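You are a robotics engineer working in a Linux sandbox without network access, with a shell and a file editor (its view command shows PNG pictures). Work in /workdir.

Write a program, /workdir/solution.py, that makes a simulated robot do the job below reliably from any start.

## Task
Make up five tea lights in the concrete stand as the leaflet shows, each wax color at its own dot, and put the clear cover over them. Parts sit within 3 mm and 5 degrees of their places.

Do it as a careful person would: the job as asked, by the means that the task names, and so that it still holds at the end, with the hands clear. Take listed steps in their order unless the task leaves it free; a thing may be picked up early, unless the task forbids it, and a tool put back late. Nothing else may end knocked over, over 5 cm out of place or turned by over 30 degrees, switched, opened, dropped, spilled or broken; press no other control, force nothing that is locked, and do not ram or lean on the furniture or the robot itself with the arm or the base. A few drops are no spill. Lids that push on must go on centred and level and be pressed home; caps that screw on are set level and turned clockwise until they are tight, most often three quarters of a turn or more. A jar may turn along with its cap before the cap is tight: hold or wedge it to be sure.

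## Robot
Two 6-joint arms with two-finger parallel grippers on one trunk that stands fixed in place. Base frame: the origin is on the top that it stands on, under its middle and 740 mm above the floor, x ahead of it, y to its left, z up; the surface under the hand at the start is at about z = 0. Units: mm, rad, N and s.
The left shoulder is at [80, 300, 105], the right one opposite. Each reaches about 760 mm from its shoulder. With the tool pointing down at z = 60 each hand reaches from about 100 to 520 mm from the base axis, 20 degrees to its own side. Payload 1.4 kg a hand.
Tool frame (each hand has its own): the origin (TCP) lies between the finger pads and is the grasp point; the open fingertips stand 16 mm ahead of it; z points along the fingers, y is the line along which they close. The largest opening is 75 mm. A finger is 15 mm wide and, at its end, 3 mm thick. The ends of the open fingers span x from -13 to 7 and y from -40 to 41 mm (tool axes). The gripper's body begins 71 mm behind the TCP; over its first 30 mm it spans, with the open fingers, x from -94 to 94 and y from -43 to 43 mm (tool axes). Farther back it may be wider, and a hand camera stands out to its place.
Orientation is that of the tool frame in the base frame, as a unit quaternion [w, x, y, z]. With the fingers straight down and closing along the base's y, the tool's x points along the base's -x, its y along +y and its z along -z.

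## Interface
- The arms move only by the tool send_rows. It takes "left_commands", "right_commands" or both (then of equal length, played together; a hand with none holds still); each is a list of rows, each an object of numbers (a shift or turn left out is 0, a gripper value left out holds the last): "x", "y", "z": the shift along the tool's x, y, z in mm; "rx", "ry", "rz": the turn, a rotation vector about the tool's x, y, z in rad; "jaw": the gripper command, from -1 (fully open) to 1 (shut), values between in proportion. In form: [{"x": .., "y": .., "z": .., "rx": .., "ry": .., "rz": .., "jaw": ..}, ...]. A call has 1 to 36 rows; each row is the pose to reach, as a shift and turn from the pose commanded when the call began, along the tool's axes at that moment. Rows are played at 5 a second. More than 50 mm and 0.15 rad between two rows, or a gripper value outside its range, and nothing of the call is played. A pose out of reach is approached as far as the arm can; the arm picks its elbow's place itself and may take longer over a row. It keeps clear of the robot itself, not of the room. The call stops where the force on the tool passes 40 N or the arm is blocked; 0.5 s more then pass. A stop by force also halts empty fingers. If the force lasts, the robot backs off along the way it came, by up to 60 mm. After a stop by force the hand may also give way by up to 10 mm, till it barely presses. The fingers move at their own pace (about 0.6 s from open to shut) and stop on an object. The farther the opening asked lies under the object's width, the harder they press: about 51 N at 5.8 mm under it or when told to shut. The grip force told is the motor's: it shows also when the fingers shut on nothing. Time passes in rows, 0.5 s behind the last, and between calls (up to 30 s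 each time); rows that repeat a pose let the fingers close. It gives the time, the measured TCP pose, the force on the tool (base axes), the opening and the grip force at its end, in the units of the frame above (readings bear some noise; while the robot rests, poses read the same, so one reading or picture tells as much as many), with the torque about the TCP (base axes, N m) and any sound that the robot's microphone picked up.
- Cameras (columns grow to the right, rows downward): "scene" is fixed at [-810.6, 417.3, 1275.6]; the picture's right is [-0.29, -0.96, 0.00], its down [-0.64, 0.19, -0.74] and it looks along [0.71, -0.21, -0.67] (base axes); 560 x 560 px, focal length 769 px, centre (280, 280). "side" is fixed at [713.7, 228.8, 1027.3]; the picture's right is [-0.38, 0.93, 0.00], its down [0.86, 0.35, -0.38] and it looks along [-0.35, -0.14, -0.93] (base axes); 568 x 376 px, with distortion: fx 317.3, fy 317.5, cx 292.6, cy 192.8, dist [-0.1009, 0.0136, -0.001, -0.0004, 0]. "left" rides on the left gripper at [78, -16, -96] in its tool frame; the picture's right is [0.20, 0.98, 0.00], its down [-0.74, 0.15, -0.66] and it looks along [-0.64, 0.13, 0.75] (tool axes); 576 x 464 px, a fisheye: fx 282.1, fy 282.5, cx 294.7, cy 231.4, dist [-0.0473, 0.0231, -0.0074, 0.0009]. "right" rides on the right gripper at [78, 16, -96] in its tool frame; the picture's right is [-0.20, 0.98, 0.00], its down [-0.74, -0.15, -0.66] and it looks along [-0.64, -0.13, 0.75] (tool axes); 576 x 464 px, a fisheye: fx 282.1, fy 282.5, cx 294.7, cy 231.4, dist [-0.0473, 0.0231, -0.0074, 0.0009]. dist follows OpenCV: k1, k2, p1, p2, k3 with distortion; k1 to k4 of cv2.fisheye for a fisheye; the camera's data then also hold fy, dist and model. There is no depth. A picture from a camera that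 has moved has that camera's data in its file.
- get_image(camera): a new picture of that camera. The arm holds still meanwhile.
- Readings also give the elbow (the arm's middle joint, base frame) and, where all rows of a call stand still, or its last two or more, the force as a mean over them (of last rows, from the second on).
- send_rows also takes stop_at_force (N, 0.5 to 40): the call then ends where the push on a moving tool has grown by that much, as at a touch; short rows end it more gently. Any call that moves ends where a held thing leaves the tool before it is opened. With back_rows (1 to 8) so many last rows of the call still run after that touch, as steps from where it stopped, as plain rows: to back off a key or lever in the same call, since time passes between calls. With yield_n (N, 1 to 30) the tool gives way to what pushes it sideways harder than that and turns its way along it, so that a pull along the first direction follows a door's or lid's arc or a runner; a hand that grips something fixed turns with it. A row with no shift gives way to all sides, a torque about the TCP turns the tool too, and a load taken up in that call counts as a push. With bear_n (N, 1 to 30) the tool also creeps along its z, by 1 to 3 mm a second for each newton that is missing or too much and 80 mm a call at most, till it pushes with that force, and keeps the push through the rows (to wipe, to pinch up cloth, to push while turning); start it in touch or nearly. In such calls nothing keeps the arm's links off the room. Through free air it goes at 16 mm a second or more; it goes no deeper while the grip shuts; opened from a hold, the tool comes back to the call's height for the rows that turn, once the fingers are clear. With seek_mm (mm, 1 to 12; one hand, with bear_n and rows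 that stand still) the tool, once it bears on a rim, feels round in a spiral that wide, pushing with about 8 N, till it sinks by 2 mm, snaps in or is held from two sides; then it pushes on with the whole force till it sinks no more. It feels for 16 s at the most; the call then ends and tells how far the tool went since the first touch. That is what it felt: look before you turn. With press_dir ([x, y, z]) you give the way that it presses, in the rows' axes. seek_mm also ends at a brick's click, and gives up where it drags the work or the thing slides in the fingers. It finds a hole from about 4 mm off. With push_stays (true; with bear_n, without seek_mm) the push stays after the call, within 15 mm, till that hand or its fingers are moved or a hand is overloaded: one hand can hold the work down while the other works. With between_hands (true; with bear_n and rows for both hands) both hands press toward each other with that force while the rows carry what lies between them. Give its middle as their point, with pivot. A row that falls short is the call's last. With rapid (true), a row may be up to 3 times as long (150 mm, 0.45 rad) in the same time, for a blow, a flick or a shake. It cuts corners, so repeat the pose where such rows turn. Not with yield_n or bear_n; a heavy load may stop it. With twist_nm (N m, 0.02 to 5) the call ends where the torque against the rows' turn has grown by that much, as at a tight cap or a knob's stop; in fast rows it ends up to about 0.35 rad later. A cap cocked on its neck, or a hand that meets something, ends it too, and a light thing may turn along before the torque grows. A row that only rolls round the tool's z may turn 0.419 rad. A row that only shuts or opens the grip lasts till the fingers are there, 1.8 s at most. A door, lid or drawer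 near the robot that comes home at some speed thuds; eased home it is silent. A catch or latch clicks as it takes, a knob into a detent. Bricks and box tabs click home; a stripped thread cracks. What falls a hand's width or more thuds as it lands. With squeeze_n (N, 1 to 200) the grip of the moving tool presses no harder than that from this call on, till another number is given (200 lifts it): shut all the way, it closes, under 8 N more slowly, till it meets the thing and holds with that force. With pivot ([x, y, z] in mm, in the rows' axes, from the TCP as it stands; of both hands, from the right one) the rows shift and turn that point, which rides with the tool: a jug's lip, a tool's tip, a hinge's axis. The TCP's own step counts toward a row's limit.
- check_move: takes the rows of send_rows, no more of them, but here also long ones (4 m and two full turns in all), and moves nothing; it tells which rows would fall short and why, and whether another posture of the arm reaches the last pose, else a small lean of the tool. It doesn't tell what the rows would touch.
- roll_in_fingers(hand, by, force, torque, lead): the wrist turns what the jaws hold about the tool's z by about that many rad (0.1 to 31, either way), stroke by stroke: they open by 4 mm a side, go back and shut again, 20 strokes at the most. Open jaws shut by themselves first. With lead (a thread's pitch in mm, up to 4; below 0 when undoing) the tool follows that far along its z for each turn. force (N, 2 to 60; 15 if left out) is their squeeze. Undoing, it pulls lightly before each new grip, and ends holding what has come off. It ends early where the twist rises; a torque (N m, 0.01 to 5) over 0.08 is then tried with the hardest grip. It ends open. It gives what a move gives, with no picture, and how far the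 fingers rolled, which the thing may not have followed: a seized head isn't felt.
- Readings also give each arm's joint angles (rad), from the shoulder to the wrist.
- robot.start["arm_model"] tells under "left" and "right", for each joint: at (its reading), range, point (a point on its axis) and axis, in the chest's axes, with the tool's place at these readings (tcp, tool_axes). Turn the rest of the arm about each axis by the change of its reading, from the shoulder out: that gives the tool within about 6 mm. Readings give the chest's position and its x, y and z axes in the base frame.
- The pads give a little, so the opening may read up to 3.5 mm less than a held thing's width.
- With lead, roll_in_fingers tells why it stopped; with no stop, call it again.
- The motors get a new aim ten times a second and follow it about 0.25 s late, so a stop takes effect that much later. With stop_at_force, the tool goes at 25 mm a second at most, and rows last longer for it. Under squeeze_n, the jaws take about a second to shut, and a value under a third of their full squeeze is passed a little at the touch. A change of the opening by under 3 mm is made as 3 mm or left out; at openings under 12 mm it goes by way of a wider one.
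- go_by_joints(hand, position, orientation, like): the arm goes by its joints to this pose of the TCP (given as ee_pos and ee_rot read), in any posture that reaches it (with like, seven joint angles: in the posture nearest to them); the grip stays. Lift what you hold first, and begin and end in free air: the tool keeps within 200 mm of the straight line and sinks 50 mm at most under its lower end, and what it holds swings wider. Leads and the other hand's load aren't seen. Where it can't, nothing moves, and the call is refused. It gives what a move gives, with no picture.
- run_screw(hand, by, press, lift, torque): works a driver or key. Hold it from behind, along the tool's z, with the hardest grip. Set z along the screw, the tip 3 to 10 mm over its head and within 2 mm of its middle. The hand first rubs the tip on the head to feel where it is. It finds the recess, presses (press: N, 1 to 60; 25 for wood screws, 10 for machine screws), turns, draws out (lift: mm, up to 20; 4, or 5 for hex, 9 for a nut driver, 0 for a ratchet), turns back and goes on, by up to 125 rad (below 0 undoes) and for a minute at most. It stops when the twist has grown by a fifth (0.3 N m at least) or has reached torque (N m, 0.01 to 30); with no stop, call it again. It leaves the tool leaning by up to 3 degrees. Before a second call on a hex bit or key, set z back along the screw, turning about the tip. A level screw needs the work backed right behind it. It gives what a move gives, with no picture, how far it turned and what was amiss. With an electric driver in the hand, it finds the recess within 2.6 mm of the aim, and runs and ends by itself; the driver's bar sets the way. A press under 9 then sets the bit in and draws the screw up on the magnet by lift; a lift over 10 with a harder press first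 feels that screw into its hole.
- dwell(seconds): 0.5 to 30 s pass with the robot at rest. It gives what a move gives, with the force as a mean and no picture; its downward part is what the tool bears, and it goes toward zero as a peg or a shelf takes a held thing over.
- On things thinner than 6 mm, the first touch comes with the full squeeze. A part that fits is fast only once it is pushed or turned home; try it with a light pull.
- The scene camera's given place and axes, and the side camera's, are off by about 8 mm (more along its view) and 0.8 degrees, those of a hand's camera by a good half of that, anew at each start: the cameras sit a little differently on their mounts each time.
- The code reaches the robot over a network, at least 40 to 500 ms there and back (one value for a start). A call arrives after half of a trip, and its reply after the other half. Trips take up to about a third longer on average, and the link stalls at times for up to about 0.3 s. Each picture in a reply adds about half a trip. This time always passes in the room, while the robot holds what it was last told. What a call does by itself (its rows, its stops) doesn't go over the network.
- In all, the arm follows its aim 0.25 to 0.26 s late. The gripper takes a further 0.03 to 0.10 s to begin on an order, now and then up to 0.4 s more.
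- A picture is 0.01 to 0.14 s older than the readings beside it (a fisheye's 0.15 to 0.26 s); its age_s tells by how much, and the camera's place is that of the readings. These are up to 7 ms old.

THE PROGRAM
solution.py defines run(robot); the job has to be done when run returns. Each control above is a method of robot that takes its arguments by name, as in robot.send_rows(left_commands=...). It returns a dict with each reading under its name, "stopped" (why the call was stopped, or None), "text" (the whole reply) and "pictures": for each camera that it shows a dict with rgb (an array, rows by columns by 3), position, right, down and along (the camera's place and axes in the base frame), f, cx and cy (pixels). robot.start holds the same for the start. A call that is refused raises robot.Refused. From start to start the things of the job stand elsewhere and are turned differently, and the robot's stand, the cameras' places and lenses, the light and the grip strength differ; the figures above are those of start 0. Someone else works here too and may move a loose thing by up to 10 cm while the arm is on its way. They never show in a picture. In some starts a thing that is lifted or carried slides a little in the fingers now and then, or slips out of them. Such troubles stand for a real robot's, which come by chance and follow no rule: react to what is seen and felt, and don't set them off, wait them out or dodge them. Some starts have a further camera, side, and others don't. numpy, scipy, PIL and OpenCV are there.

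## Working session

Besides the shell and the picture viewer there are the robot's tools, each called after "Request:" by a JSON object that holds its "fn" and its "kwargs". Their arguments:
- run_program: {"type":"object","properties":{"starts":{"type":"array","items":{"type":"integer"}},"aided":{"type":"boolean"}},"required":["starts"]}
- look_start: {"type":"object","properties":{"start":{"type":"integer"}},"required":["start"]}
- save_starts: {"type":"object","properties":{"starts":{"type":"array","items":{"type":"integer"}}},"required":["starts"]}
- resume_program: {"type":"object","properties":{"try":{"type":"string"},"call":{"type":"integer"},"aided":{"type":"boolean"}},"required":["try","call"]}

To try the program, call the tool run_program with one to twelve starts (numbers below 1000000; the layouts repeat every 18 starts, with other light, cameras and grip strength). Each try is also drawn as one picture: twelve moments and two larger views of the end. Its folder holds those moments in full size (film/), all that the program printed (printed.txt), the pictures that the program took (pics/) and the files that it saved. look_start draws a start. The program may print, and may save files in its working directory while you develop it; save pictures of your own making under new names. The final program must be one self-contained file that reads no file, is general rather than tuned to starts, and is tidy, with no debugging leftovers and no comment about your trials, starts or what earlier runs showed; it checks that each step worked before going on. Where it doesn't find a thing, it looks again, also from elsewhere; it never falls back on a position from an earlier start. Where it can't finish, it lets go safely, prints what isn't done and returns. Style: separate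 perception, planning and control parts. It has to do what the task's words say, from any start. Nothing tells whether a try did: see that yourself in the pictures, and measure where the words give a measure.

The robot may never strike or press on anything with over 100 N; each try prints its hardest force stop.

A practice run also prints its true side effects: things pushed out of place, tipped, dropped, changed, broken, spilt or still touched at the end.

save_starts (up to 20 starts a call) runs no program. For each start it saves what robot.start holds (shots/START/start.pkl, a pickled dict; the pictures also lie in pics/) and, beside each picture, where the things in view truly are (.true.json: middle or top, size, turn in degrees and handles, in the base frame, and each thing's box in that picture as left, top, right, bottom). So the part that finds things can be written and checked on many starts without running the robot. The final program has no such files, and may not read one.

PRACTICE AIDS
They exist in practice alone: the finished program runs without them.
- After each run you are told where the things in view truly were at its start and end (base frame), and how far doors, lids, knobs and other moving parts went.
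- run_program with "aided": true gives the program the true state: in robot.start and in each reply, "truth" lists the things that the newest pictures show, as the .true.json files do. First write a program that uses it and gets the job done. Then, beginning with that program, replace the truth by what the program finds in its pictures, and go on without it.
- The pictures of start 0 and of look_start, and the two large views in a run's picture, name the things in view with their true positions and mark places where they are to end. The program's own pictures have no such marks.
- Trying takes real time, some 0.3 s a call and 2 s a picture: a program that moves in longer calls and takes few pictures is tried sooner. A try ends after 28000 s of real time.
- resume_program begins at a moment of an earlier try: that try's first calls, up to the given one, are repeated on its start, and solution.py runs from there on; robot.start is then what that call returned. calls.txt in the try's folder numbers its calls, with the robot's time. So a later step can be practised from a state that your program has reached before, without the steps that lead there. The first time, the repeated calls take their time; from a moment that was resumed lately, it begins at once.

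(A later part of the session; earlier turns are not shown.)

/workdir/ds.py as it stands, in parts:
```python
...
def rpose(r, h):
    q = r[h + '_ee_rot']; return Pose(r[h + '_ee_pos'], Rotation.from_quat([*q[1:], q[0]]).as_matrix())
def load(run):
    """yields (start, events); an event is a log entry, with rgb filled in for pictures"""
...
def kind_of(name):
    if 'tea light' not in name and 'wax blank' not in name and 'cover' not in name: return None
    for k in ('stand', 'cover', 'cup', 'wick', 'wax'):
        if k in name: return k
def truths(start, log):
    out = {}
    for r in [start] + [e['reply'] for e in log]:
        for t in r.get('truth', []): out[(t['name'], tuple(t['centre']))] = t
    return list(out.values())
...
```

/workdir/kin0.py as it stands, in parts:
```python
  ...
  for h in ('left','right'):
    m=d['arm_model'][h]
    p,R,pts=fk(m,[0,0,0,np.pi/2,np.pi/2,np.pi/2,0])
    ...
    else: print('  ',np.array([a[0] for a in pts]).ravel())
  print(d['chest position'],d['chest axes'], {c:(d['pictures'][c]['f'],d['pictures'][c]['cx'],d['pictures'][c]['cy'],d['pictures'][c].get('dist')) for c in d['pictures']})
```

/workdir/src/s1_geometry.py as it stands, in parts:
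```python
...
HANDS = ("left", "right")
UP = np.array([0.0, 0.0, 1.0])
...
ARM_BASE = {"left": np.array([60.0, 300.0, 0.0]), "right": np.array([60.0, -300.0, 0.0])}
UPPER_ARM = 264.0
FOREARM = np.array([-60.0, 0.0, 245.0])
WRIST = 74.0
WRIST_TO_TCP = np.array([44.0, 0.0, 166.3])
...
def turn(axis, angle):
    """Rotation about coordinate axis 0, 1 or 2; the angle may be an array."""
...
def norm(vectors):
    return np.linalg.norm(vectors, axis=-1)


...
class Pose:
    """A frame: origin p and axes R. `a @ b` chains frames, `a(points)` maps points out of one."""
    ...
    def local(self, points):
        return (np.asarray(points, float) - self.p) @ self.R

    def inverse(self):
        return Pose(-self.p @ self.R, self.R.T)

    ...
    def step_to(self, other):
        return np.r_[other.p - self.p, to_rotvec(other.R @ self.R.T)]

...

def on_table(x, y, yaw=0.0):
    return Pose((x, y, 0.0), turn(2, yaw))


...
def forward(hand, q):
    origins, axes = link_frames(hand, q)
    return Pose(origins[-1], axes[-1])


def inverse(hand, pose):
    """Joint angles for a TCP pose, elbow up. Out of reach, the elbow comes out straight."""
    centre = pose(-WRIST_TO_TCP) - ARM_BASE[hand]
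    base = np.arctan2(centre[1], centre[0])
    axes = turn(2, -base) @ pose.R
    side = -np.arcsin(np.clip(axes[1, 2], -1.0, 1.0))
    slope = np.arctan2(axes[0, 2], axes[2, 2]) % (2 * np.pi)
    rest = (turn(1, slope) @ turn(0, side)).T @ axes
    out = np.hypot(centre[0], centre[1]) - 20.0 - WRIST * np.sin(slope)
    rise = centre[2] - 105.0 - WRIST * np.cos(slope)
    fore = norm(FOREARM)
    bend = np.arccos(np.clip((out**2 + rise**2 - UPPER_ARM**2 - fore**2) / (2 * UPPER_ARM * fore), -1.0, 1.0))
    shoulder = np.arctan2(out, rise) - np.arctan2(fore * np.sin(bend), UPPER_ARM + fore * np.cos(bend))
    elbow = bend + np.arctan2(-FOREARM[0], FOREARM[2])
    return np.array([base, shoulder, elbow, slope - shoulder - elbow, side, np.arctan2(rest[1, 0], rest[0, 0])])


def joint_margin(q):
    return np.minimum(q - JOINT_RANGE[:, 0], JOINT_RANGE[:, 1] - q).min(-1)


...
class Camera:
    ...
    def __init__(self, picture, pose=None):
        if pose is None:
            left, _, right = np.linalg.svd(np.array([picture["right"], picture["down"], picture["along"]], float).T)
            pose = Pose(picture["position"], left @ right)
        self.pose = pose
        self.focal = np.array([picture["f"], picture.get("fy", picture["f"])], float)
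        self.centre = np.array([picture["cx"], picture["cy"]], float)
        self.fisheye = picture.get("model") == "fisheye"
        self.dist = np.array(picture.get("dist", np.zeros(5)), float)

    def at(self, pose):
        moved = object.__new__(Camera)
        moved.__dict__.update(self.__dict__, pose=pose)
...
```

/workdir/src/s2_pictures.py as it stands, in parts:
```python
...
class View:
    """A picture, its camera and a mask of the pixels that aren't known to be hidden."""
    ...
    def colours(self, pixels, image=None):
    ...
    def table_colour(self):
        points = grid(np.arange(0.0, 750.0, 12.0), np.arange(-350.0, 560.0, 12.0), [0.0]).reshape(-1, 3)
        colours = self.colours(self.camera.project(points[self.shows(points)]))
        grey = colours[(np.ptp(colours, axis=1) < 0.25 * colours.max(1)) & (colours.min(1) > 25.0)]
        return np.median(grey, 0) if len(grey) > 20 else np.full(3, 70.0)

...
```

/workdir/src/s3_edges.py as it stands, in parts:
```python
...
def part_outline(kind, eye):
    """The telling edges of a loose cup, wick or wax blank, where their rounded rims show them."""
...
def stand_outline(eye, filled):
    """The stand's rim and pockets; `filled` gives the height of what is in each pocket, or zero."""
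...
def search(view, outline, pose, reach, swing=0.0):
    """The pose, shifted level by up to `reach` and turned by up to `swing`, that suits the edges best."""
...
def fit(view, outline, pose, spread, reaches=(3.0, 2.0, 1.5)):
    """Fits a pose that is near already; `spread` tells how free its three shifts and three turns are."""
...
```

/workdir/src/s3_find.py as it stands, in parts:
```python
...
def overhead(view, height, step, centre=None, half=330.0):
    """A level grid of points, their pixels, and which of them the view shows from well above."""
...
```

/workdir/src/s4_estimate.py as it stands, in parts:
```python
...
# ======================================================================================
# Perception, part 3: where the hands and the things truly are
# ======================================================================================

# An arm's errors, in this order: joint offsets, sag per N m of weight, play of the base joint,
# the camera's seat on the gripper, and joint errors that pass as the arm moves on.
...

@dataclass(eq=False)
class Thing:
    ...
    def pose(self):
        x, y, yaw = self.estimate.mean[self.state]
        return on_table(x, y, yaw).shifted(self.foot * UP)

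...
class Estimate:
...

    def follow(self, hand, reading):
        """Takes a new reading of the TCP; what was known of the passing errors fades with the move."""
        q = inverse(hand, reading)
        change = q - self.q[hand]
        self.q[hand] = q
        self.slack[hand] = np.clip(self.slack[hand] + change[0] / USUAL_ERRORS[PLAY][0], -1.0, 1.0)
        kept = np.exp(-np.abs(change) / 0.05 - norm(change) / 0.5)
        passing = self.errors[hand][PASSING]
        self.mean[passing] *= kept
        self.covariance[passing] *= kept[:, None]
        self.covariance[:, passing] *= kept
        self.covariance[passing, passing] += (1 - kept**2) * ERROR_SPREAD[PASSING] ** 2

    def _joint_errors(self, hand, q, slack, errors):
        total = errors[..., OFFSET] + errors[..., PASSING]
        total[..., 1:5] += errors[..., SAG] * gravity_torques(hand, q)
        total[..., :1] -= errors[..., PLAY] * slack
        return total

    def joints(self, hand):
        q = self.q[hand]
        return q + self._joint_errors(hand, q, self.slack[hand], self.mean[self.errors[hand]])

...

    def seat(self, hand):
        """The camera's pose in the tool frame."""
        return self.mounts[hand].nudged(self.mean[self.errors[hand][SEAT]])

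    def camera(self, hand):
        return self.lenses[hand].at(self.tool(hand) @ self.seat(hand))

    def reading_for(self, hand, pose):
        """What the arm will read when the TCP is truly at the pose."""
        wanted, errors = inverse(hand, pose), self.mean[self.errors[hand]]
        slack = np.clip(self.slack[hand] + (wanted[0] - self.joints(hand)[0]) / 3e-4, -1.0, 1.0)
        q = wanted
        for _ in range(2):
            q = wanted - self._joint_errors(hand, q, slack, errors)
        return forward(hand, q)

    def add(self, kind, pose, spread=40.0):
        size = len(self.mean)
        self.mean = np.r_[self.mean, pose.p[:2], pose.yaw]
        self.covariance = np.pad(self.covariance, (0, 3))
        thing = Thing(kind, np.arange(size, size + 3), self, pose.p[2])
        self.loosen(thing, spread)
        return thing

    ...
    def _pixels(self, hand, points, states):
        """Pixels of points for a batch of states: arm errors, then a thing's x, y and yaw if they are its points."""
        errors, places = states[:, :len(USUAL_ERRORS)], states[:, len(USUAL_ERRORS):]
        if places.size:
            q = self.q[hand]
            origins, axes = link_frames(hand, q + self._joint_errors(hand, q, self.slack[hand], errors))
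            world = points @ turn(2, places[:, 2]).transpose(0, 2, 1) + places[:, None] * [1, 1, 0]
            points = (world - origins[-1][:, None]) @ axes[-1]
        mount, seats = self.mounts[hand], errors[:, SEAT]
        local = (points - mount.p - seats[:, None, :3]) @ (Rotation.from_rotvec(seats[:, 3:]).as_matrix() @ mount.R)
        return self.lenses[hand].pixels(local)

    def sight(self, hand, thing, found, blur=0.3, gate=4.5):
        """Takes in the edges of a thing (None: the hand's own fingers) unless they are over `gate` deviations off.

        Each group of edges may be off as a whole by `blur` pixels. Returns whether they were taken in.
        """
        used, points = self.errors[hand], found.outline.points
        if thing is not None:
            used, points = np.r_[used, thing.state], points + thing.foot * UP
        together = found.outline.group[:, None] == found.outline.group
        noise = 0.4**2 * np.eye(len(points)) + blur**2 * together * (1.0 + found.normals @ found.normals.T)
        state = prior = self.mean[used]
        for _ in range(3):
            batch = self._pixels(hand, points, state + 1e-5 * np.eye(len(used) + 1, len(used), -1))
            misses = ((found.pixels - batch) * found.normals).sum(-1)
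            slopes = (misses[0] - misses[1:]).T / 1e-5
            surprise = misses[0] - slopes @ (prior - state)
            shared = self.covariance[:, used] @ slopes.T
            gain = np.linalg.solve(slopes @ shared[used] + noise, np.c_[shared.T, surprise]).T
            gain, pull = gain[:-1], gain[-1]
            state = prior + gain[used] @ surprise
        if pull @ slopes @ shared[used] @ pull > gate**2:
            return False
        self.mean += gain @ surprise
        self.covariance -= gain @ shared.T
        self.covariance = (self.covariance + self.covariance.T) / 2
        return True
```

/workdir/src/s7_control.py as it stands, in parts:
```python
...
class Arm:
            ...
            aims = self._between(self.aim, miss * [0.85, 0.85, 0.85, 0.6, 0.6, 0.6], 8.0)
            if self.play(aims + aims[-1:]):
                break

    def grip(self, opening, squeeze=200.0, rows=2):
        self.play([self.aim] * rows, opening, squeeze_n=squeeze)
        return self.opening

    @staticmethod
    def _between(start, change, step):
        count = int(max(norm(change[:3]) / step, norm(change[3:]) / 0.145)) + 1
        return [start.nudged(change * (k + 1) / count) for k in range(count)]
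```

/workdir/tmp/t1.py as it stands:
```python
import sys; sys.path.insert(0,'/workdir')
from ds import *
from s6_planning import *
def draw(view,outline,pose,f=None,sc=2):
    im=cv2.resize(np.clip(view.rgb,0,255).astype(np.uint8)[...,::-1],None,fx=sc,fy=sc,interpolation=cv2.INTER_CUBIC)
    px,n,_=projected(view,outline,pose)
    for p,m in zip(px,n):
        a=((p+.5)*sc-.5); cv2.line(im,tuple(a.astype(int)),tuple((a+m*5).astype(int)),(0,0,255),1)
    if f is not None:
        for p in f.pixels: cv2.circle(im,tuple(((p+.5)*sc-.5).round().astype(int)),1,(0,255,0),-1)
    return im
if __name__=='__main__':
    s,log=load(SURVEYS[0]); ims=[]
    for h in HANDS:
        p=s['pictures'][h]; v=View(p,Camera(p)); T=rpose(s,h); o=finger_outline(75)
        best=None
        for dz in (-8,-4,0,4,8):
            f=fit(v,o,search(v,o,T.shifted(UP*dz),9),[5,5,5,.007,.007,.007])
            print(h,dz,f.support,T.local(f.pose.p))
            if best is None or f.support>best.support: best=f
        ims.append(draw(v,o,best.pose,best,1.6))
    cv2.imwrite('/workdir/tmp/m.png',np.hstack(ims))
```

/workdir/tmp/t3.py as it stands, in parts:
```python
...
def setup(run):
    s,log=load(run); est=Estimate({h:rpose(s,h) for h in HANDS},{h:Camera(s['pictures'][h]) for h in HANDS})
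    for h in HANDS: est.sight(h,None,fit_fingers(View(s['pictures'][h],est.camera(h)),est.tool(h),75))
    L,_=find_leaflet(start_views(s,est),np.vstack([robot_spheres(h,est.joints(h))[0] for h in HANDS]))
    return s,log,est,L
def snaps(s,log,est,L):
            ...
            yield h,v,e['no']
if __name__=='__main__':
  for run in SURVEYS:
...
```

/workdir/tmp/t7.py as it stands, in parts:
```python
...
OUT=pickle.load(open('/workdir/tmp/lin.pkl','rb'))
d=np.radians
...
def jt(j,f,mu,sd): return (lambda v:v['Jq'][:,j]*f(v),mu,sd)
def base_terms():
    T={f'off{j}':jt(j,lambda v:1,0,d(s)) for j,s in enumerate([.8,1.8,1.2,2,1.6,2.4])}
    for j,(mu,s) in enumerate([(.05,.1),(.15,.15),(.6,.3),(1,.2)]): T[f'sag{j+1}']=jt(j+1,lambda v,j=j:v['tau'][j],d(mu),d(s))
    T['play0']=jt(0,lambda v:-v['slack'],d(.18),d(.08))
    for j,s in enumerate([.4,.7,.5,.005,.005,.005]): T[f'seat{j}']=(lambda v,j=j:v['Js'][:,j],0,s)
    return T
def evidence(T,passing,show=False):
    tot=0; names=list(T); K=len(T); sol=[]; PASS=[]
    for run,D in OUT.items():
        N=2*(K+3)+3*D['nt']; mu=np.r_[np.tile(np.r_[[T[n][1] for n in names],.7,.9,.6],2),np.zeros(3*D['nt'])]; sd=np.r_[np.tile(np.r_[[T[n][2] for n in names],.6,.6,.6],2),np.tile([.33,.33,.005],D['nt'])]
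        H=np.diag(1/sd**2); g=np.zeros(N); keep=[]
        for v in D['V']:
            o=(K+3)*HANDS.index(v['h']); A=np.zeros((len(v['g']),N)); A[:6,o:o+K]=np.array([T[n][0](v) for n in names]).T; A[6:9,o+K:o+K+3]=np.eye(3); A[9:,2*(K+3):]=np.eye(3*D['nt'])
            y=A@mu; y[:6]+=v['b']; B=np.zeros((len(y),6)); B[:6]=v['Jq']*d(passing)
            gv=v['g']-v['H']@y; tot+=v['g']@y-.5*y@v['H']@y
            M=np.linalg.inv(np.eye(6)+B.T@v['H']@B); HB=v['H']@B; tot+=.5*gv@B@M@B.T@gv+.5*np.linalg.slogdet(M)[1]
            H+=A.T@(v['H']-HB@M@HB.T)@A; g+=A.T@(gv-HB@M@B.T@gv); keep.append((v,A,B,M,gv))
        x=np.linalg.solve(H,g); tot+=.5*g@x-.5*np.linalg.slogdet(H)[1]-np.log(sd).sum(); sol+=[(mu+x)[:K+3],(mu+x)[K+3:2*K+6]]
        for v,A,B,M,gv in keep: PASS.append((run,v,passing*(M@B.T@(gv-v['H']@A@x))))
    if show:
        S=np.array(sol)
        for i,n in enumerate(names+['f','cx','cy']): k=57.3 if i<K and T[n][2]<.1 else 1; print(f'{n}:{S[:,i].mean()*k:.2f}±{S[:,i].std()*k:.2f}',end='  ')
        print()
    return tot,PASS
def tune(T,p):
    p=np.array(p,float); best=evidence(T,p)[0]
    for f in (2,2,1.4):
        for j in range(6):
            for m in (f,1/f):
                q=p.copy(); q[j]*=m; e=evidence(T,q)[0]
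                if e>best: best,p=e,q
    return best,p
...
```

```bash
cd /workdir/tmp && cat > t8.py <<'E'
from t7 import *
T=base_terms(); p=np.array([.3]*6)
for j in range(3): T[f'bp{j}']=(lambda v,j=j:np.eye(6)[j],0,3)
for j in range(2): T[f'bt{j}']=(lambda v,j=j:np.r_[np.cross(np.eye(3)[j],v['c0'].p-ARM_BASE[v['h']]),np.eye(3)[j]],0,.005)
e,P=evidence(T,p,True)
for run in OUT:
    print(run[-8:],' '.join(f"{v['h'][0]}{v['no']}:{norm(x):.1f}" for r,v,x in P if r==run))
for r,v,x in P:
    if r==SURVEYS[0]: print(v['h'],v['no'],v['q'],v['tau'],x)
E
python t8.py
```

```text
off0:-0.02±0.43  off1:0.11±0.36  off2:-0.34±0.31  off3:-0.17±1.59  off4:-0.47±1.34  off5:0.09±2.42  sag1:0.04±0.02  sag2:0.13±0.03  sag3:0.63±0.08  sag4:1.00±0.00  play0:0.16±0.02  seat0:-0.01±0.08  seat1:0.00±0.15  seat2:0.00±0.04  seat3:-0.05±0.13  seat4:-0.01±0.08  seat5:0.00±0.04  bp0:0.16±5.51  bp1:-0.21±1.96  bp2:0.42±1.53  bt0:0.04±0.08  bt1:-0.48±0.22  f:0.48±0.24  cx:0.92±0.28  cy:0.51±0.22  
0_start0 l5:0.2 l7:0.3 l9:0.4 l11:0.3 l13:0.4 l23:0.3 l25:0.2 l27:0.1 r36:0.3 r38:0.3 r40:0.3 r42:0.1 r44:0.2 r46:0.3 r48:0.2 r50:0.2
_start11 l5:0.4 l7:0.4 l9:0.3 l11:0.3 l13:0.6 l23:0.2 l25:0.4 l27:0.3 r36:0.3 r38:0.2 r40:0.2 r42:0.1 r44:0.2 r46:0.4 r50:0.3
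_start16 l3:0.3 l5:0.3 l7:0.2 l9:0.3 l11:0.3 l13:0.4 l25:0.3 l27:0.2 l29:0.2 l31:0.1 r40:0.3 r42:0.2 r44:0.3 r46:0.1 r48:0.3 r50:0.3 r52:0.1 r54:0.3 r56:0.4 r58:0.3
_start17 l3:0.3 l5:0.3 l7:0.5 l9:0.4 l15:0.4 l17:0.2 l19:0.3 l25:0.2 l27:0.4 r32:0.2 r34:0.2 r36:0.2 r38:0.3 r40:0.3
_start22 l3:0.2 l5:0.2 l7:0.2 l9:0.2 l11:0.4 l13:0.4 l21:0.2 l23:0.1 l25:0.4 l27:0.2 l31:0.2 l33:0.2 r40:0.5 r42:0.2 r44:0.2 r46:0.1 r48:0.4 r50:0.3
0_start3 l3:0.1 l5:0.2 l7:0.3 l9:0.5 l11:0.3 l13:0.2 l19:0.2 l21:0.2 l23:0.1 l25:0.1 l29:0.1 l31:0.3 r40:0.3 r42:0.3 r44:0.3 r46:0.3 r52:0.2 r54:0.1 r56:0.4 r58:0.3 r60:0.2
_start31 l3:0.3 l5:0.2 l7:0.3 l9:0.3 l11:0.3 l13:0.3 l15:0.3 l19:0.3 l21:0.3 l25:0.1 l27:0.2 l29:0.3 r38:0.3 r40:0.2 r42:0.2 r44:0.2 r52:0.1 r54:0.3 r56:0.3
0_start5 l5:0.4 l7:0.4 l9:0.4 l11:0.2 l13:0.6 l23:0.2 l27:0.4
left 5 [-0.36  0.13  1.78  1.43  0.01  0.33] [ 5.7   4.64 -0.29 -0.  ] [ 0.04  0.04 -0.14 -0.1   0.   -0.02]
left 7 [-1.04  0.12  1.78  1.43 -0.01 -0.33] [ 5.64  4.65 -0.28  0.  ] [ 0.2   0.04  0.09 -0.03 -0.24  0.06]
left 9 [-1.07  0.34  1.4   1.33 -0.01  0.53] [7.85 5.05 0.11 0.  ] [ 0.1   0.09  0.07  0.1  -0.34  0.22]
left 11 [-0.33  0.36  1.39  1.32  0.01 -0.53] [ 8.05  5.05  0.11 -0.  ] [-0.05 -0.   -0.13  0.04  0.24 -0.04]
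left 13 [0.14 0.34 1.4  1.32 0.   0.53] [ 7.87  5.06  0.12 -0.  ] [-0.08 -0.02 -0.08  0.21  0.29 -0.14]
left 23 [-0.33  0.59  0.92  1.33 -0.01  0.27] [9.83 5.17 0.45 0.  ] [-0.14 -0.17  0.08 -0.02  0.17 -0.18]
left 25 [-0.78  0.56  0.98  1.31  0.   -0.27] [ 9.69  5.19  0.42 -0.  ] [-0.11  0.01  0.08 -0.04 -0.15  0.  ]
left 27 [-0.5   0.74  0.64  1.17 -0.   -0.01] [10.98  5.34  0.84  0.  ] [-0.03  0.02 -0.04 -0.08 -0.03  0.09]
right 36 [0.24 0.11 1.78 1.45 0.01 0.34] [ 5.55  4.66 -0.28 -0.  ] [-0.13 -0.07 -0.1  -0.02 -0.17  0.13]
right 38 [ 1.16  0.13  1.77  1.43 -0.01 -0.34] [ 5.71  4.64 -0.29  0.  ] [ 0.17  0.12  0.01 -0.01 -0.03  0.22]
right 40 [ 0.94  0.35  1.39  1.33 -0.01  0.53] [7.94 5.05 0.11 0.01] [-0.19 -0.03  0.07  0.05 -0.19 -0.17]
right 42 [ 0.46  0.36  1.37  1.33  0.01 -0.53] [ 8.    5.05  0.11 -0.  ] [-0.06 -0.12 -0.    0.01 -0.01  0.01]
right 44 [ 0.82  0.59  0.91  1.34  0.01 -0.27] [ 9.8   5.15  0.44 -0.  ] [ 0.15  0.06 -0.09  0.11  0.05 -0.04]
right 46 [ 1.28  0.56  1.    1.29 -0.    0.28] [9.71 5.23 0.43 0.  ] [ 0.15  0.1   0.13 -0.12  0.1  -0.01]
right 48 [ 1.    0.75  0.62  1.19 -0.    0.  ] [11.02  5.3   0.83  0.  ] [ 0.04  0.05  0.   -0.04  0.16 -0.05]
right 50 [0.5  0.75 0.64 1.17 0.   0.  ] [11.08  5.34  0.83 -0.  ] [-0.18 -0.11 -0.04 -0.02  0.04 -0.08]
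```

```bash
cd /workdir/tmp && python - <<'E'
from t7 import *
import t7
T=base_terms(); p=np.array([.12,.08,.1,.1,.25,.15])
for j in range(3): T[f'bp{j}']=(lambda v,j=j:np.eye(6)[j],0,8)
for j in range(2): T[f'bt{j}']=(lambda v,j=j:np.r_[np.cross(np.eye(3)[j],v['c0'].p-ARM_BASE[v['h']]),np.eye(3)[j]],0,.01)
ALL=dict(OUT)
for run in ALL:
    OUT.clear(); OUT[run]=ALL[run]
    import io,contextlib
    src=open('t7.py').read()
    g=dict(t7.__dict__); exec(src[src.index('def evidence'):src.index('def tune')].replace("return tot,PASS","return tot,np.array(sol)"),g)
    e,S=g['evidence'](T,p); n=list(T); i=n.index('bp0'); s,_=load(run)
    print(run[-8:],S[0,i:i+3],np.degrees(S[0,i+3:i+5]),S[1,i:i+3],np.degrees(S[1,i+3:i+5]),s['chest position'],s['arm_model']['left']['joints'][0] if run==SURVEYS[0] and 'joints' in s['arm_model']['left'] else '')
print(s['arm_model']['left'])
E
```

```text
0_start0 [10.71  0.5  -5.2 ] [-0.05 -0.64] [-5.7  -2.35 -0.55] [-0.16 -0.85] [0.0, -0.1, 105.1] 
_start11 [11.84  2.6  -2.99] [ 0.5  -0.88] [-6.66 -0.4   2.86] [ 0.22 -1.06] [-0.0, -0.1, 105.0] 
_start16 [ 2.45  2.42 -0.65] [ 0.14 -0.74] [-0.97 -6.07 -0.1 ] [-0.26 -1.14] [0.0, -0.0, 105.0] 
_start17 [ 5.7  -0.6   4.16] [ 0.25 -0.86] [-1.03 -0.05 -2.19] [ 0.07 -0.73] [0.0, 0.1, 104.9] 
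_start22 [2.34 3.13 1.89] [ 0.07 -0.91] [ 2.28 -3.03 -0.47] [-0.08 -1.21] [-0.1, -0.0, 104.9] 
0_start3 [-10.71  -0.03   0.24] [ 0.15 -0.99] [-5.45  1.69  0.68] [ 0.09 -0.86] [0.0, -0.1, 104.9] 
_start31 [ 2.95 -5.1   0.17] [-0.13 -0.91] [-0.3  -2.28 -1.07] [-0.14 -0.9 ] [-0.1, -0.1, 104.8] 
0_start5 [14.04  0.84  1.82] [ 0.17 -0.87] [0. 0. 0.] [0. 0.] [0.1, 0.0, 105.1] 
{'at': [0.0075, 0.45169, 0.0, 1.34163, 1.36904, 1.56556, 0.00803], 'range': [[-2.58309, 3.01942], [-1.53589, 2.05949], [0.0, 0.0], [0.03491, 3.05433], [-1.53589, 1.53589], [0.03491, 3.10669], [-2.05949, 2.05949]], 'point': [[60.0, 300.0, -40.9], [80.0, 299.8, 0.0], [80.0, 299.8, 0.0], [195.2, 299.0, 237.6], [447.4, 297.1, 242.0], [485.4, 296.8, 167.2], [445.2, 296.9, 132.7]], 'axis': [[0.0, 0.0, -1.0], [0.0075, 1.0, 0.0], [0.0, 0.0, 0.0], [0.0075, 1.0, 0.0], [0.0075, 1.0, 0.0], [0.9998, -0.0075, -0.0209], [0.0209, 0.0052, 0.9998]], 'slides': [False, False, False, False, False, False, False], 'tcp': [398.4, 296.2, 2.6], 'tool_axes': [[-0.9998, -0.0005, 0.0209], [-0.0006, 1.0, -0.0052], [-0.0209, -0.0052, -0.9998]]}
```

```bash
cd /workdir/tmp && python - <<'E'
from t3 import *
for run in SURVEYS:
    s,log=load(run); out=[]
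    for h in HANDS:
        E=[];Q=[]
        for r in [s]+[e['reply'] for e in log if e['name']=='send_rows']:
            a=np.array(r[h+'_joint angles']); q=np.array([-a[0],a[1],a[3],a[4],a[5]-np.pi/2,-a[6]])
            T=rpose(r,h); Q.append(inverse(h,T)-q); E.append(forward(h,q).step_to(T))
        E=np.array(E); out.append(f'{E.mean(0)[:3]} {E.std(0)[:3]} {np.degrees(E.mean(0)[3:])} {np.degrees(E.std(0)[3:])}')
    print(run[-8:],*out)
print(a,inverse(h,T))
E
```

```text
0_start0 [ 0.62 -0.43  0.14] [1.28 1.66 0.36] [-0.15 -0.21 -0.02] [0.57 0.44 0.15] [ -0.1  181.45  -0.06] [  1.05 255.07   0.29] [ 0.06 -0.   33.51] [ 4.06  0.26 46.37]
_start11 [ 0.45 -0.35 -0.08] [1.27 1.74 0.24] [-0.14 -0.12 -0.05] [0.58 0.38 0.21] [ -0.19 212.3    0.07] [  1.17 239.72   0.26] [ 0.62  0.03 41.55] [ 3.95  0.22 42.41]
_start16 [ 0.3  -0.19 -0.04] [1.07 1.33 0.31] [-0.04 -0.09  0.01] [0.44 0.36 0.16] [ -0.35 -41.15   0.21] [  0.83 351.72   0.22] [  0.18   0.   -30.5 ] [ 4.22  0.22 77.11]
_start17 [-0.12 -0.3  -0.07] [0.83 1.69 0.27] [-0.1   0.02 -0.  ] [0.56 0.31 0.16] [  0.03 335.92  -0.07] [  1.36 196.51   0.23] [ 0.74  0.01 84.24] [ 3.91  0.23 29.23]
_start22 [ 0.44 -0.48  0.03] [1.17 1.72 0.29] [-0.14 -0.14 -0.  ] [0.53 0.39 0.23] [ 0.11 61.84  0.09] [  1.01 292.16   0.25] [0.29 0.03 2.77] [ 3.82  0.2  54.88]
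0_start3 [0.11 0.12 0.  ] [0.7  1.19 0.31] [ 0.03 -0.02 -0.01] [0.4  0.21 0.16] [ -0.8  -39.81   0.05] [  1.07 351.48   0.34] [  0.27  -0.   -30.53] [ 4.34  0.24 77.05]
_start31 [-0.02 -0.    0.09] [0.9  1.22 0.22] [ 0.03 -0.04 -0.01] [0.41 0.3  0.15] [ -0.59 -34.06   0.13] [  1.09 354.15   0.35] [  0.25   0.05 -28.98] [ 4.34  0.23 77.89]
0_start5 [ 0.41 -0.18  0.1 ] [1.12 1.65 0.21] [-0.07 -0.15 -0.05] [0.57 0.35 0.2 ] [ -0.26 225.89   0.06] [  1.18 239.74   0.31] [ 0.63  0.04 49.88] [ 3.73  0.23 38.52]
[ 0.29 -0.16  0.    1.8   1.41  1.57 -0.01] [ 0.3  -0.16  1.8   1.41  0.   -0.  ]
```

```bash
cd /workdir/tmp && python - <<'E' | tr '\n' ';'
from t7 import *
T=base_terms()
for j in range(3): T[f'bp{j}']=(lambda v,j=j:np.eye(6)[j],0,[8,4,3][j])
for j in range(2): T[f'bt{j}']=(lambda v,j=j:np.r_[np.cross(np.eye(3)[j],v['c0'].p-ARM_BASE[v['h']]),np.eye(3)[j]],d([0,-.9][j]),d(.4))
e0,p=tune(T,[.1,.06,.08,.15,.15,.12]); print(e0,p); _,P=evidence(T,p,True)
def test(name,**more): print(name,round(evidence({**T,**more},p)[0]-e0,1))
for j in range(6): test(f'scale{j}',a=jt(j,lambda v:v['q'][j]-[0,.5,1.5,1,0,0][j],0,.005))
for j in range(3):
    for a in range(3): test(f'link{j}{a}',a=(lambda v:np.r_[v['fr'][1][j][:,a],0,0,0],0,2))
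for a in range(3): test(f'tool{a}',a=(lambda v:v['Js'][:,a],0,3))
for j in range(4): test(f'sign{j+1}',a=jt(j+1,lambda v:np.tanh(v['tau'][j]/.05),0,d(.2)))
for j in (3,4,5):
    for a in (0,1):
        ax=lambda v:[v['fr'][1][0][:,1],v['fr'][1][2][:,0],v['fr'][1][4][:,2]][j-3]
        test(f'com{j}{a}',a=jt(j,lambda v:np.cross(v['fr'][1][4][:,a],-UP)@ax(v),0,d(.3)))
for j in range(1,6): test(f'slack0on{j}',a=jt(j,lambda v:v['slack'],0,d(.2)))
for j in range(6): test(f'rollon{j}',a=jt(j,lambda v:np.sign(v['q'][5])*(abs(v['q'][5])>.1),0,d(.2)))
print()
for r,v,x in P:
    if r in SURVEYS[5:7]: print('\n',v['h'][0],v['no'],v['q'][[0,4,5]],round(v['slack'],1),x,end='')
E
```

```text
20008.7323382539 [0.07 0.02 0.01 0.1  0.05 0.04];off0:-0.08±0.45  off1:0.36±0.26  off2:-0.56±0.40  off3:-0.03±1.86  off4:-0.53±1.54  off5:0.11±2.45  sag1:0.04±0.02  sag2:0.15±0.06  sag3:0.63±0.13  sag4:1.00±0.00  play0:0.12±0.03  seat0:0.11±0.33  seat1:0.06±0.27  seat2:-0.02±0.08  seat3:-0.05±0.16  seat4:0.01±0.16  seat5:-0.04±0.08  bp0:1.62±7.02  bp1:-0.62±2.49  bp2:-0.60±1.96  bt0:0.07±0.17  bt1:-1.00±0.14  f:0.46±0.22  cx:0.88±0.33  cy:0.54±0.24  ;scale0 -8.9;scale1 -1.0;scale2 -1.0;scale3 -0.4;scale4 -0.0;scale5 -12.8;link00 -0.7;link01 -9.9;link02 -4.4;link10 -1.1;link11 -9.9;link12 -5.9;link20 -6.7;link21 -9.9;link22 -0.3;tool0 -12.6;tool1 -15.0;tool2 -1.2;sign1 -0.1;sign2 -0.1;sign3 1.5;sign4 -0.2;com30 -0.2;com31 -6.3;com40 -4.3;com41 0.0;com50 -0.7;com51 -7.3;slack0on1 -31.8;slack0on2 -26.9;slack0on3 -17.4;slack0on4 -22.2;slack0on5 -21.7;rollon0 -23.8;rollon1 -32.2;rollon2 -27.9;rollon3 -13.0;rollon4 -14.1;rollon5 -21.7;;; l 3 [ 0.56 -0.01 -0.34] 1.0 [-0.09  0.    0.    0.06  0.02  0.01]; l 5 [-0.35  0.01  0.35] -1.0 [ 0.11  0.   -0.   -0.16 -0.01 -0.02]; l 7 [-1.04 -0.   -0.34] -1.0 [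 0.08  0.    0.   -0.07  0.02 -0.04]; l 9 [-1.07 -0.    0.53] -1.0 [-0.15 -0.02 -0.    0.04 -0.01 -0.03]; l 11 [-0.33 -0.   -0.53] 1.0 [ 0.03  0.02  0.01  0.09 -0.04  0.07]; l 13 [ 0.13 -0.01  0.53] 1.0 [-0.03 -0.01 -0.    0.14 -0.01  0.02]; l 19 [ 0.67 -0.    0.26] -1.0 [-0.06  0.    0.    0.07  0.01  0.01]; l 21 [ 0.23  0.01 -0.27] -1.0 [-0.07 -0.    0.    0.09  0.03  0.  ]; l 23 [-0.34 -0.01  0.26] -1.0 [-0.02 -0.01 -0.   -0.05  0.    0.01]; l 25 [-0.77 -0.   -0.27] -1.0 [ 0.08  0.01  0.   -0.09  0.   -0.03]; l 29 [-1.    0.    0.01] 1.0 [ 0.04 -0.   -0.   -0.1   0.01 -0.03]; l 31 [-0.5  -0.    0.01] 1.0 [ 0.08  0.01  0.   -0.02 -0.04  0.02]; r 40 [0.23 0.01 0.33] 1.0 [ 0.04  0.   -0.   -0.2  -0.01  0.  ]; r 42 [ 1.16 -0.01 -0.34] 1.0 [ 0.05  0.   -0.   -0.01 -0.01 -0.  ]; r 44 [ 0.94 -0.01  0.53] -1.0 [ 0.08  0.    0.01  0.3  -0.05 -0.03]; r 46 [ 0.46  0.01 -0.53] -1.0 [-0.07  0.01  0.    0.1   0.02  0.02]; r 52 [ 0.27 -0.01  0.27] 1.0 [-0.02 -0.02 -0.   -0.01 -0.01  0.  ]; r 54 [ 0.83  0.01 -0.27] 1.0 [ 0.   -0.01 -0.    0.05 -0.05  0.  ]; r 56 [ 1.27 -0.    0.26] 1.0 [-0.02 -0.   -0.   -0.13  0.06 -0.02]; r 58 [1.   0.   0.01] -1.0 [-0.04  0.    0.   -0.09  0.03  0.03]; r 60 [0.5  0.01 0.01] -1.0 [-0.02  0.01  0.   -0.01  0.04 -0.01]; l 3 [ 0.56 -0.01 -0.33] 1.0 [-0.01 -0.   -0.   -0.04 -0.02  0.03]; l 5 [-0.36  0.01  0.34] -1.0 [-0.03  0.01  0.   -0.06 -0.06  0.02]; l 7 [-1.04 -0.01 -0.34] -1.0 [-0.    0.    0.   -0.09  0.05 -0.02]; l 9 [-1.07 -0.01  0.53] -1.0 [-0.07 -0.02 -0.    0.03 -0.03  0.04]; l 11 [-0.33  0.   -0.53] 1.0 [-0.06 -0.   -0.    0.04 -0.04 -0.02]; l 13 [ 0.13 -0.01  0.53] 1.0 [ 0.05 -0.01 -0.    0.05  0.04 -0.03]; l 15 [ 0.87  0.   -0.53] 1.0 [-0.01  0.    0.    0.13 -0.    0.01]; l 19 [ 0.66 -0.01  0.26] -1.0 [-0.03  0.    0.    0.05  0.01  0.01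]; l 21 [ 0.23  0.01 -0.27] -1.0 [-0.02  0.01  0.   -0.01  0.02 -0.02]; l 25 [-0.77  0.01 -0.26] -1.0 [ 0.06  0.    0.   -0.    0.02 -0.03]; l 27 [-1.33 -0.    0.27] -1.0 [ 0.05  0.01  0.    0.    0.01 -0.03]; l 29 [-1. -0.  0.] 1.0 [ 0.05 -0.   -0.   -0.11 -0.    0.03]; r 38 [0.24 0.01 0.34] 1.0 [-0.02 -0.   -0.   -0.07  0.03 -0.  ]; r 40 [ 1.16 -0.01 -0.34] 1.0 [-0.    0.    0.   -0.03  0.01 -0.01]; r 42 [ 0.93 -0.01  0.52] -1.0 [-0.   -0.01 -0.    0.08 -0.05  0.02]; r 44 [ 0.47  0.01 -0.52] -1.0 [0.01 0.02 0.01 0.1  0.02 0.02]; r 52 [ 0.83 -0.   -0.27] 1.0 [ 0.   -0.01 -0.    0.02 -0.04  0.02]; r 54 [ 1.27 -0.01  0.26] 1.0 [ 0.04  0.01  0.   -0.01  0.02 -0.02]; r 56 [1.   0.   0.01] -1.0 [-0.03 -0.   -0.   -0.08  0.02 -0.04]
```

```bash
cd /workdir
python - <<'E'
t=open('src/s1_geometry.py').read()
a=t.index("def inverse(hand, pose):"); b=t.index("def joint_margin")
t=t[:a]+'''def inverse(hand, pose):
    """Joint angles for a TCP pose or a batch of them, elbow up. Out of reach, the elbow comes out straight."""
    x, y, z = np.moveaxis(pose.p - pose.R @ WRIST_TO_TCP - ARM_BASE[hand], -1, 0)
    base = np.arctan2(y, x)
    axes = turn(2, -base) @ pose.R
    side = -np.arcsin(np.clip(axes[..., 1, 2], -1.0, 1.0))
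    slope = np.arctan2(axes[..., 0, 2], axes[..., 2, 2]) % (2 * np.pi)
    rest = turn(0, -side) @ turn(1, -slope) @ axes
    out = np.hypot(x, y) - 20.0 - WRIST * np.sin(slope)
    rise = z - 105.0 - WRIST * np.cos(slope)
    fore = norm(FOREARM)
    bend = np.arccos(np.clip((out**2 + rise**2 - UPPER_ARM**2 - fore**2) / (2 * UPPER_ARM * fore), -1.0, 1.0))
    shoulder = np.arctan2(out, rise) - np.arctan2(fore * np.sin(bend), UPPER_ARM + fore * np.cos(bend))
    elbow = bend + np.arctan2(-FOREARM[0], FOREARM[2])
    roll = np.arctan2(rest[..., 1, 0], rest[..., 0, 0])
    return np.stack([base, shoulder, elbow, slope - shoulder - elbow, side, roll], -1)


'''+t[b:]
t=t.replace('''def on_table(''','''def batch(poses):
    return Pose([pose.p for pose in poses], np.array([pose.R for pose in poses]))


def on_table(''')
t=t.replace('''        self.dist = np.array(picture.get("dist", np.zeros(5)), float)
''','''        self.dist = np.array(picture.get("dist", np.zeros(5)), float)
        if self.fisheye:
            self.focal, self.centre = self.focal + 0.45, self.centre + [0.85, 0.55]  # for where edges show in pixels
''')
open('src/s1_geometry.py','w').write(t)
t=open('src/s4_estimate.py').read()
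a=t.index("# An arm's errors"); b=t.index("@dataclass")
t=t[:a]+'''# An arm's errors, in this order: joint offsets, sag per N m of weight, play of the base joint, shift and
# tilt of the arm's footing, the camera's seat on the gripper, and joint errors that pass as the arm moves on.
OFFSET, SAG, PLAY, FOOTING, SEAT, PASSING = (slice(*ends) for ends in itertools.pairwise((0, 6, 10, 11, 16, 22, 28)))
DEGREE = np.pi / 180
USUAL_ERRORS = DEGREE * np.r_[0.0, 0.35, -0.55, 0.0, 0.0, 0.0, 0.04, 0.15, 0.63, 0.7, 0.12, 0.0, 0.0, 0.0, 0.0, -1.0, [0.0] * 12]
ERROR_SPREAD = np.r_[DEGREE * np.r_[0.6, 0.5, 0.6, 2.0, 2.0, 2.6, 0.05, 0.08, 0.16, 0.4, 0.04],
                     7.5, 3.5, 3.0, [0.25 * DEGREE] * 2, [4.5] * 3, [0.35 * DEGREE] * 3,
                     DEGREE * np.r_[0.08, 0.03, 0.03, 0.11, 0.07, 0.06]]


'''+t[b:]
a=t.index("    def joints(self"); b=t.index("    def seat(self")
t=t[:a]+'''    @staticmethod
    def _footing(hand, errors):
        """The pose that takes the arm from where it is said to stand to where it does."""
        shift, tilt = errors[..., FOOTING][..., :3], errors[..., FOOTING][..., 3:]
        axes = turn(0, tilt[..., 0]) @ turn(1, tilt[..., 1])
        return Pose(shift + ARM_BASE[hand] - axes @ ARM_BASE[hand], axes)

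    def joints(self, hand):
        q = self.q[hand]
        return q + self._joint_errors(hand, q, self.slack[hand], self.mean[self.errors[hand]])

    def tool(self, hand):
        return self._footing(hand, self.mean[self.errors[hand]]) @ forward(hand, self.joints(hand))

'''+t[b:]
a=t.index("    def reading_for(self"); b=t.index("    def add(self")
t=t[:a]+'''    def angles_for(self, hand, pose):
        """What the joints will read when the TCP is truly at the pose, or at each of a batch of poses."""
        errors = self.mean[self.errors[hand]]
        footing = self._footing(hand, errors)
        q = wanted = inverse(hand, Pose(footing.local(pose.p), footing.R.T @ pose.R))
        slack = np.clip(self.slack[hand] + (wanted[..., :1] - self.joints(hand)[0]) / 3e-4, -1.0, 1.0)
        for _ in range(2):
            q = wanted - self._joint_errors(hand, q, slack, errors)
        return q

    def reading_for(self, hand, pose):
        return forward(hand, self.angles_for(hand, pose))

'''+t[b:]
t=t.replace('''        total = errors[..., OFFSET] + errors[..., PASSING]
''','''        total = errors[..., OFFSET] + errors[..., PASSING] + np.zeros_like(q)
''')
t=t.replace('''            points = (world - origins[-1][:, None]) @ axes[-1]
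''','''            footing = self._footing(hand, errors)
            points = ((world - footing.p[:, None]) @ footing.R - origins[-1][:, None]) @ axes[-1]
''')
t=t.replace("batch = self._pixels","pixels = self._pixels").replace("(found.pixels - batch)","(found.pixels - pixels)")
t=t.replace("Perception, part 3","Perception, part 4")
open('src/s4_estimate.py','w').write(t)
E
cd tmp && python t3.py | cut -c1-420
```

```text
/workdir/runs/010_start0 [ 342. -374.    0.] -177.2264633532674 [([335.0, -360.0, 133.0], -178.0, [420.0, 193.0, 265.0])]
l3:0.8/407/0.98/0.19/None l5:0.7/388/1.00/0.17/None l7:0.8/73/0.74/0.40/None l9:1.1/18/0.95/0.98/True l11:1.1/2/0.83/0.92/True l13:0.9/22/0.83/0.60/False l21:0.7/426/0.84/0.06/None l23:1.2/6/0.84/0.93/True l25:1.4/8/1.00/0.99/True r36:1.1/21/0.77/0.96/True r38:1.2/7/0.90/0.96/True r40:1.0/7/0.66/0.96/True r42:1.4/8/0.86/0.94/True r44:1.3/5/0.84/0.83/True r46:1.2/9/1.00/0.98/True
    [ 3.01 -5.31  0.  ] 1.1020990633382908 0.06
/workdir/runs/010_start11 [ 414. -350.    0.] 179.9087476710785 [([427.0, -351.0, 133.0], 178.0, [420.0, 193.0, 265.0])]
l3:0.7/470/0.95/0.23/None l5:0.7/419/1.00/0.17/None l7:0.9/52/0.82/0.72/True l9:1.2/16/0.87/0.96/False l11:0.9/10/0.64/0.90/False l13:0.7/48/0.67/0.48/None l21:0.7/456/0.87/0.05/None l23:0.9/10/0.73/0.92/False l25:1.4/9/1.00/0.97/False l29:0.6/492/1.00/0.16/None r36:1.2/38/0.89/0.76/False r38:1.0/13/0.48/0.94/False r40:1.5/12/0.91/0.95/False r42:0.7/12/0.41/0.97/False r44:1.0/13/0.67/0.98/False r46:1.2/11/0.91/0.95/F
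    [62.98 12.31  0.  ] -1.7320245925780557 0.06
/workdir/runs/010_start16 [676.  44.   0.] -93.00166746903638 []
l7:1.0/20/0.82/0.89/True l9:1.1/8/0.80/0.99/True l11:1.2/0/0.74/1.00/True l13:0.8/14/0.76/0.97/True l15:0.7/748/0.79/0.28/None l17:0.8/730/1.00/0.23/None l19:0.8/715/1.00/0.20/None l21:0.9/709/0.92/0.23/None l23:1.1/6/0.90/0.81/True l25:1.7/6/1.00/0.99/True l27:0.9/7/0.57/0.97/True l33:0.8/779/0.88/0.23/None l35:0.9/764/1.00/0.27/None l37:0.8/965/0.96/0.23/None r40:1.2/61/0.83/0.89/False r42:0.8/22/0.53/0.91/True r44
    [-3.85 -0.72  0.  ] -0.09746880824912767 0.11
/workdir/runs/010_start17 [470. -90.   0.] -140.55716446489475 [([470.0, -82.0, 133.0], -142.0, [420.0, 193.0, 265.0])]
l3:1.0/16/0.71/0.99/True l5:0.9/11/0.58/0.97/True l7:1.3/5/0.82/0.81/True l9:1.2/6/0.93/0.99/True l13:0.6/532/1.00/0.07/None l29:0.6/583/0.97/0.18/None r34:0.6/14/0.39/0.95/None r36:1.1/10/0.69/0.97/True r38:0.9/13/0.65/0.93/True r40:1.4/6/0.91/0.98/True
    [ 0.91 -3.56  0.  ] -0.1667037709955693 0.13
/workdir/runs/010_start22 [602. -44.   0.] -132.53575533306318 []
l5:0.8/52/0.71/0.83/True l7:0.7/18/0.39/0.99/None l9:0.8/26/0.52/0.99/False l11:1.5/6/0.94/0.98/False l13:1.0/23/0.82/0.76/False l17:0.6/595/1.00/0.19/None l23:0.9/16/0.50/0.97/False l25:1.4/33/1.00/0.84/False l27:0.7/366/0.60/0.35/None l37:0.7/670/1.00/0.11/None r40:0.6/777/0.76/0.34/None r46:1.4/6/0.95/0.96/False r48:0.9/14/0.67/0.96/False r50:1.4/6/0.85/0.98/False
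    [57.31  2.94  0.  ] -4.992631873918304 0.13
/workdir/runs/010_start3 [670. 212.   0.] -92.42870967390557 [([666.0, 217.0, 133.0], -94.0, [420.0, 193.0, 265.0])]
l3:0.8/7/0.47/1.00/True l5:1.4/7/0.86/0.98/True l7:1.1/12/0.76/0.93/True l11:1.5/10/0.94/0.99/True l13:1.3/10/0.88/0.90/True l15:0.7/667/0.89/0.34/None l17:0.8/699/0.91/0.23/None l19:0.8/673/1.00/0.35/None l29:0.8/694/1.00/0.35/None l35:1.0/732/1.00/0.33/None l37:1.0/683/1.00/0.24/None r40:0.9/734/1.00/0.22/None r44:1.2/24/0.77/0.97/True r48:1.1/909/0.97/0.41/None r50:0.8/757/1.00/0.16/None r52:0.9/749/0.92/0.30/None
    [2.63 7.81 0.  ] 0.1029354151991459 0.11
/workdir/runs/010_start31 [650. 214.   0.] -85.55321613233568 [([662.0, 218.0, 133.0], -86.0, [420.0, 193.0, 265.0])]
l3:0.8/30/0.54/1.00/True l5:1.3/10/0.91/0.98/True l7:1.1/8/0.71/0.95/True l11:1.8/7/1.00/0.99/True l13:1.7/8/1.00/0.98/True l17:0.9/721/0.93/0.24/None l19:0.8/699/0.94/0.21/None l25:0.7/6/0.42/0.98/True l33:0.9/697/1.00/0.34/None l35:1.0/712/1.00/0.27/None r38:0.9/722/1.00/0.33/None r42:1.0/14/0.68/0.98/True r46:1.0/899/0.85/0.42/None r48:0.9/762/0.89/0.25/None r50:0.9/717/0.92/0.31/None r52:1.3/8/0.81/0.96/True r54:
    [-6.21 -2.33  0.  ] 0.49644512573931954 0.11
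/workdir/runs/010_start5 [538. -24.   0.] -137.6923754892406 []
l5:1.0/12/0.74/0.98/True l7:1.0/16/0.65/0.97/True l9:0.9/18/0.49/0.94/True l11:1.1/14/0.68/0.79/True l13:1.0/15/0.76/0.99/True l25:0.8/348/0.45/0.40/None l29:1.2/693/0.94/0.39/None l31:0.7/693/1.00/0.36/None r34:1.0/336/0.90/0.24/None r36:1.0/368/0.79/0.29/None r38:1.3/24/0.81/0.96/True r40:1.3/11/0.82/0.95/True r42:0.8/5/0.44/0.93/True
    [-0.71  0.91  0.  ] 0.24638896703219576 0.13
```

```bash
cd /workdir && python - <<'E'
t=open('src/s4_estimate.py').read()
t=t.replace('''    def follow(self, hand, reading):
        """Takes a new reading of the TCP; what was known of the passing errors fades with the move."""
        q = inverse(hand, reading)
        change = q - self.q[hand]
        self.q[hand] = q
        self.slack[hand] = np.clip(self.slack[hand] + change[0] / USUAL_ERRORS[PLAY][0], -1.0, 1.0)
''','''    def follow(self, hand, reading):
        """Takes a new reading of the TCP."""
        q = inverse(hand, reading)
        self.recall(hand, q, np.clip(self.slack[hand] + (q[0] - self.q[hand][0]) / USUAL_ERRORS[PLAY][0], -1.0, 1.0))

    def recall(self, hand, q, slack):
        """Puts the arm in a posture; what was known of the passing errors fades with the change."""
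        change = q - self.q[hand]
        self.q[hand], self.slack[hand] = q, slack
''')
open('src/s4_estimate.py','w').write(t)
E
cat > tmp/t9.py <<'E'
from t3 import *
def calibrated(run):
    s,log,est,L=setup(run); T=[t for t in truths(s,log) if kind_of(t['name']) in ('stand','wax')]
    T.sort(key=lambda t:['stand','wax'].index(kind_of(t['name'])))
    things=[est.add(kind_of(t['name']),on_table(*t['centre'][:2],np.radians(t['yaw']) if 'stand' in t['name'] else 0),.5) for t in T]
    for rep in range(2):
      V=[]
      for h,v,no in snaps(s,log,est,L):
        for k,th in enumerate(things):
            v.camera=est.camera(h); P=th.pose; eye=P.local(v.camera.pose.p)
            if norm(eye)>400 or eye[2]<.45*norm(eye): continue
            o=stand_outline(eye,[0]*5) if th.kind=='stand' else part_outline(th.kind,eye)
            f=fit(v,o,search(v,o,P,22 if rep==0 else 5,.06*(th.kind=='stand')),[5,5,6,.03,.03,.05] if th.kind=='stand' else [5,5,3,.01,.01,.001],(4,3,2,1.5))
            if f.support>.8 and f.seen>.6: est.sight(h,th,f)
        v.camera=est.camera(h); V.append((h,no,dict(rgb=v.rgb.astype(np.uint8)),v.camera,v.clear))
    return V,truths(s,log),L
if __name__=='__main__':
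    pickle.dump({run:calibrated(run) for run in SURVEYS},open('/workdir/tmp/cal.pkl','wb'))
E
cat > tmp/cal.py <<'E'
from t3 import *
CAL=pickle.load(open('/workdir/tmp/cal.pkl','rb'))
def cviews(run):
    out=[]
    for h,no,p,c,clear in CAL[run][0]: v=View(p,c); v.clear=clear; v.tag=f'{h[0]}{no}'; out.append(v)
    return out
E
cd tmp && python t9.py && python - <<'E'
from cal import *
ims=[]
for run in SURVEYS:
    acc=[]
    for v in cviews(run):
        pts,px,sh=overhead(v,20.,3.,np.array([380.,60,0]),420.)
        c=v.colours(px,cv2.GaussianBlur(v.rgb,(0,0),1.5))+4; t=np.log((c[...,1]+c[...,2])/2/c[...,0]); g=c.mean(-1)/v.table_colour.mean()
        ok=sh&(g>.5)&(g<1.7)&(norm(pts-v.camera.pose.p)<420)&(np.ptp(c,axis=-1)<.25*c.max(-1))
        if ok.sum()<500: continue
        acc.append(np.where(ok,t-np.median(t[ok]),np.nan))
    import warnings; warnings.simplefilter('ignore')
    m=np.nan_to_num(np.nanmedian(acc,0),nan=-.05); im=cv2.cvtColor(np.clip(100+m*1500,0,255).astype(np.uint8)[::-1,::-1],cv2.COLOR_GRAY2BGR); ims.append(cv2.resize(im,None,fx=1.6,fy=1.6))
cv2.imwrite('m.png',np.vstack([np.hstack(ims[:4]),np.hstack(ims[4:])]))
E
```

```text
(no output)
```

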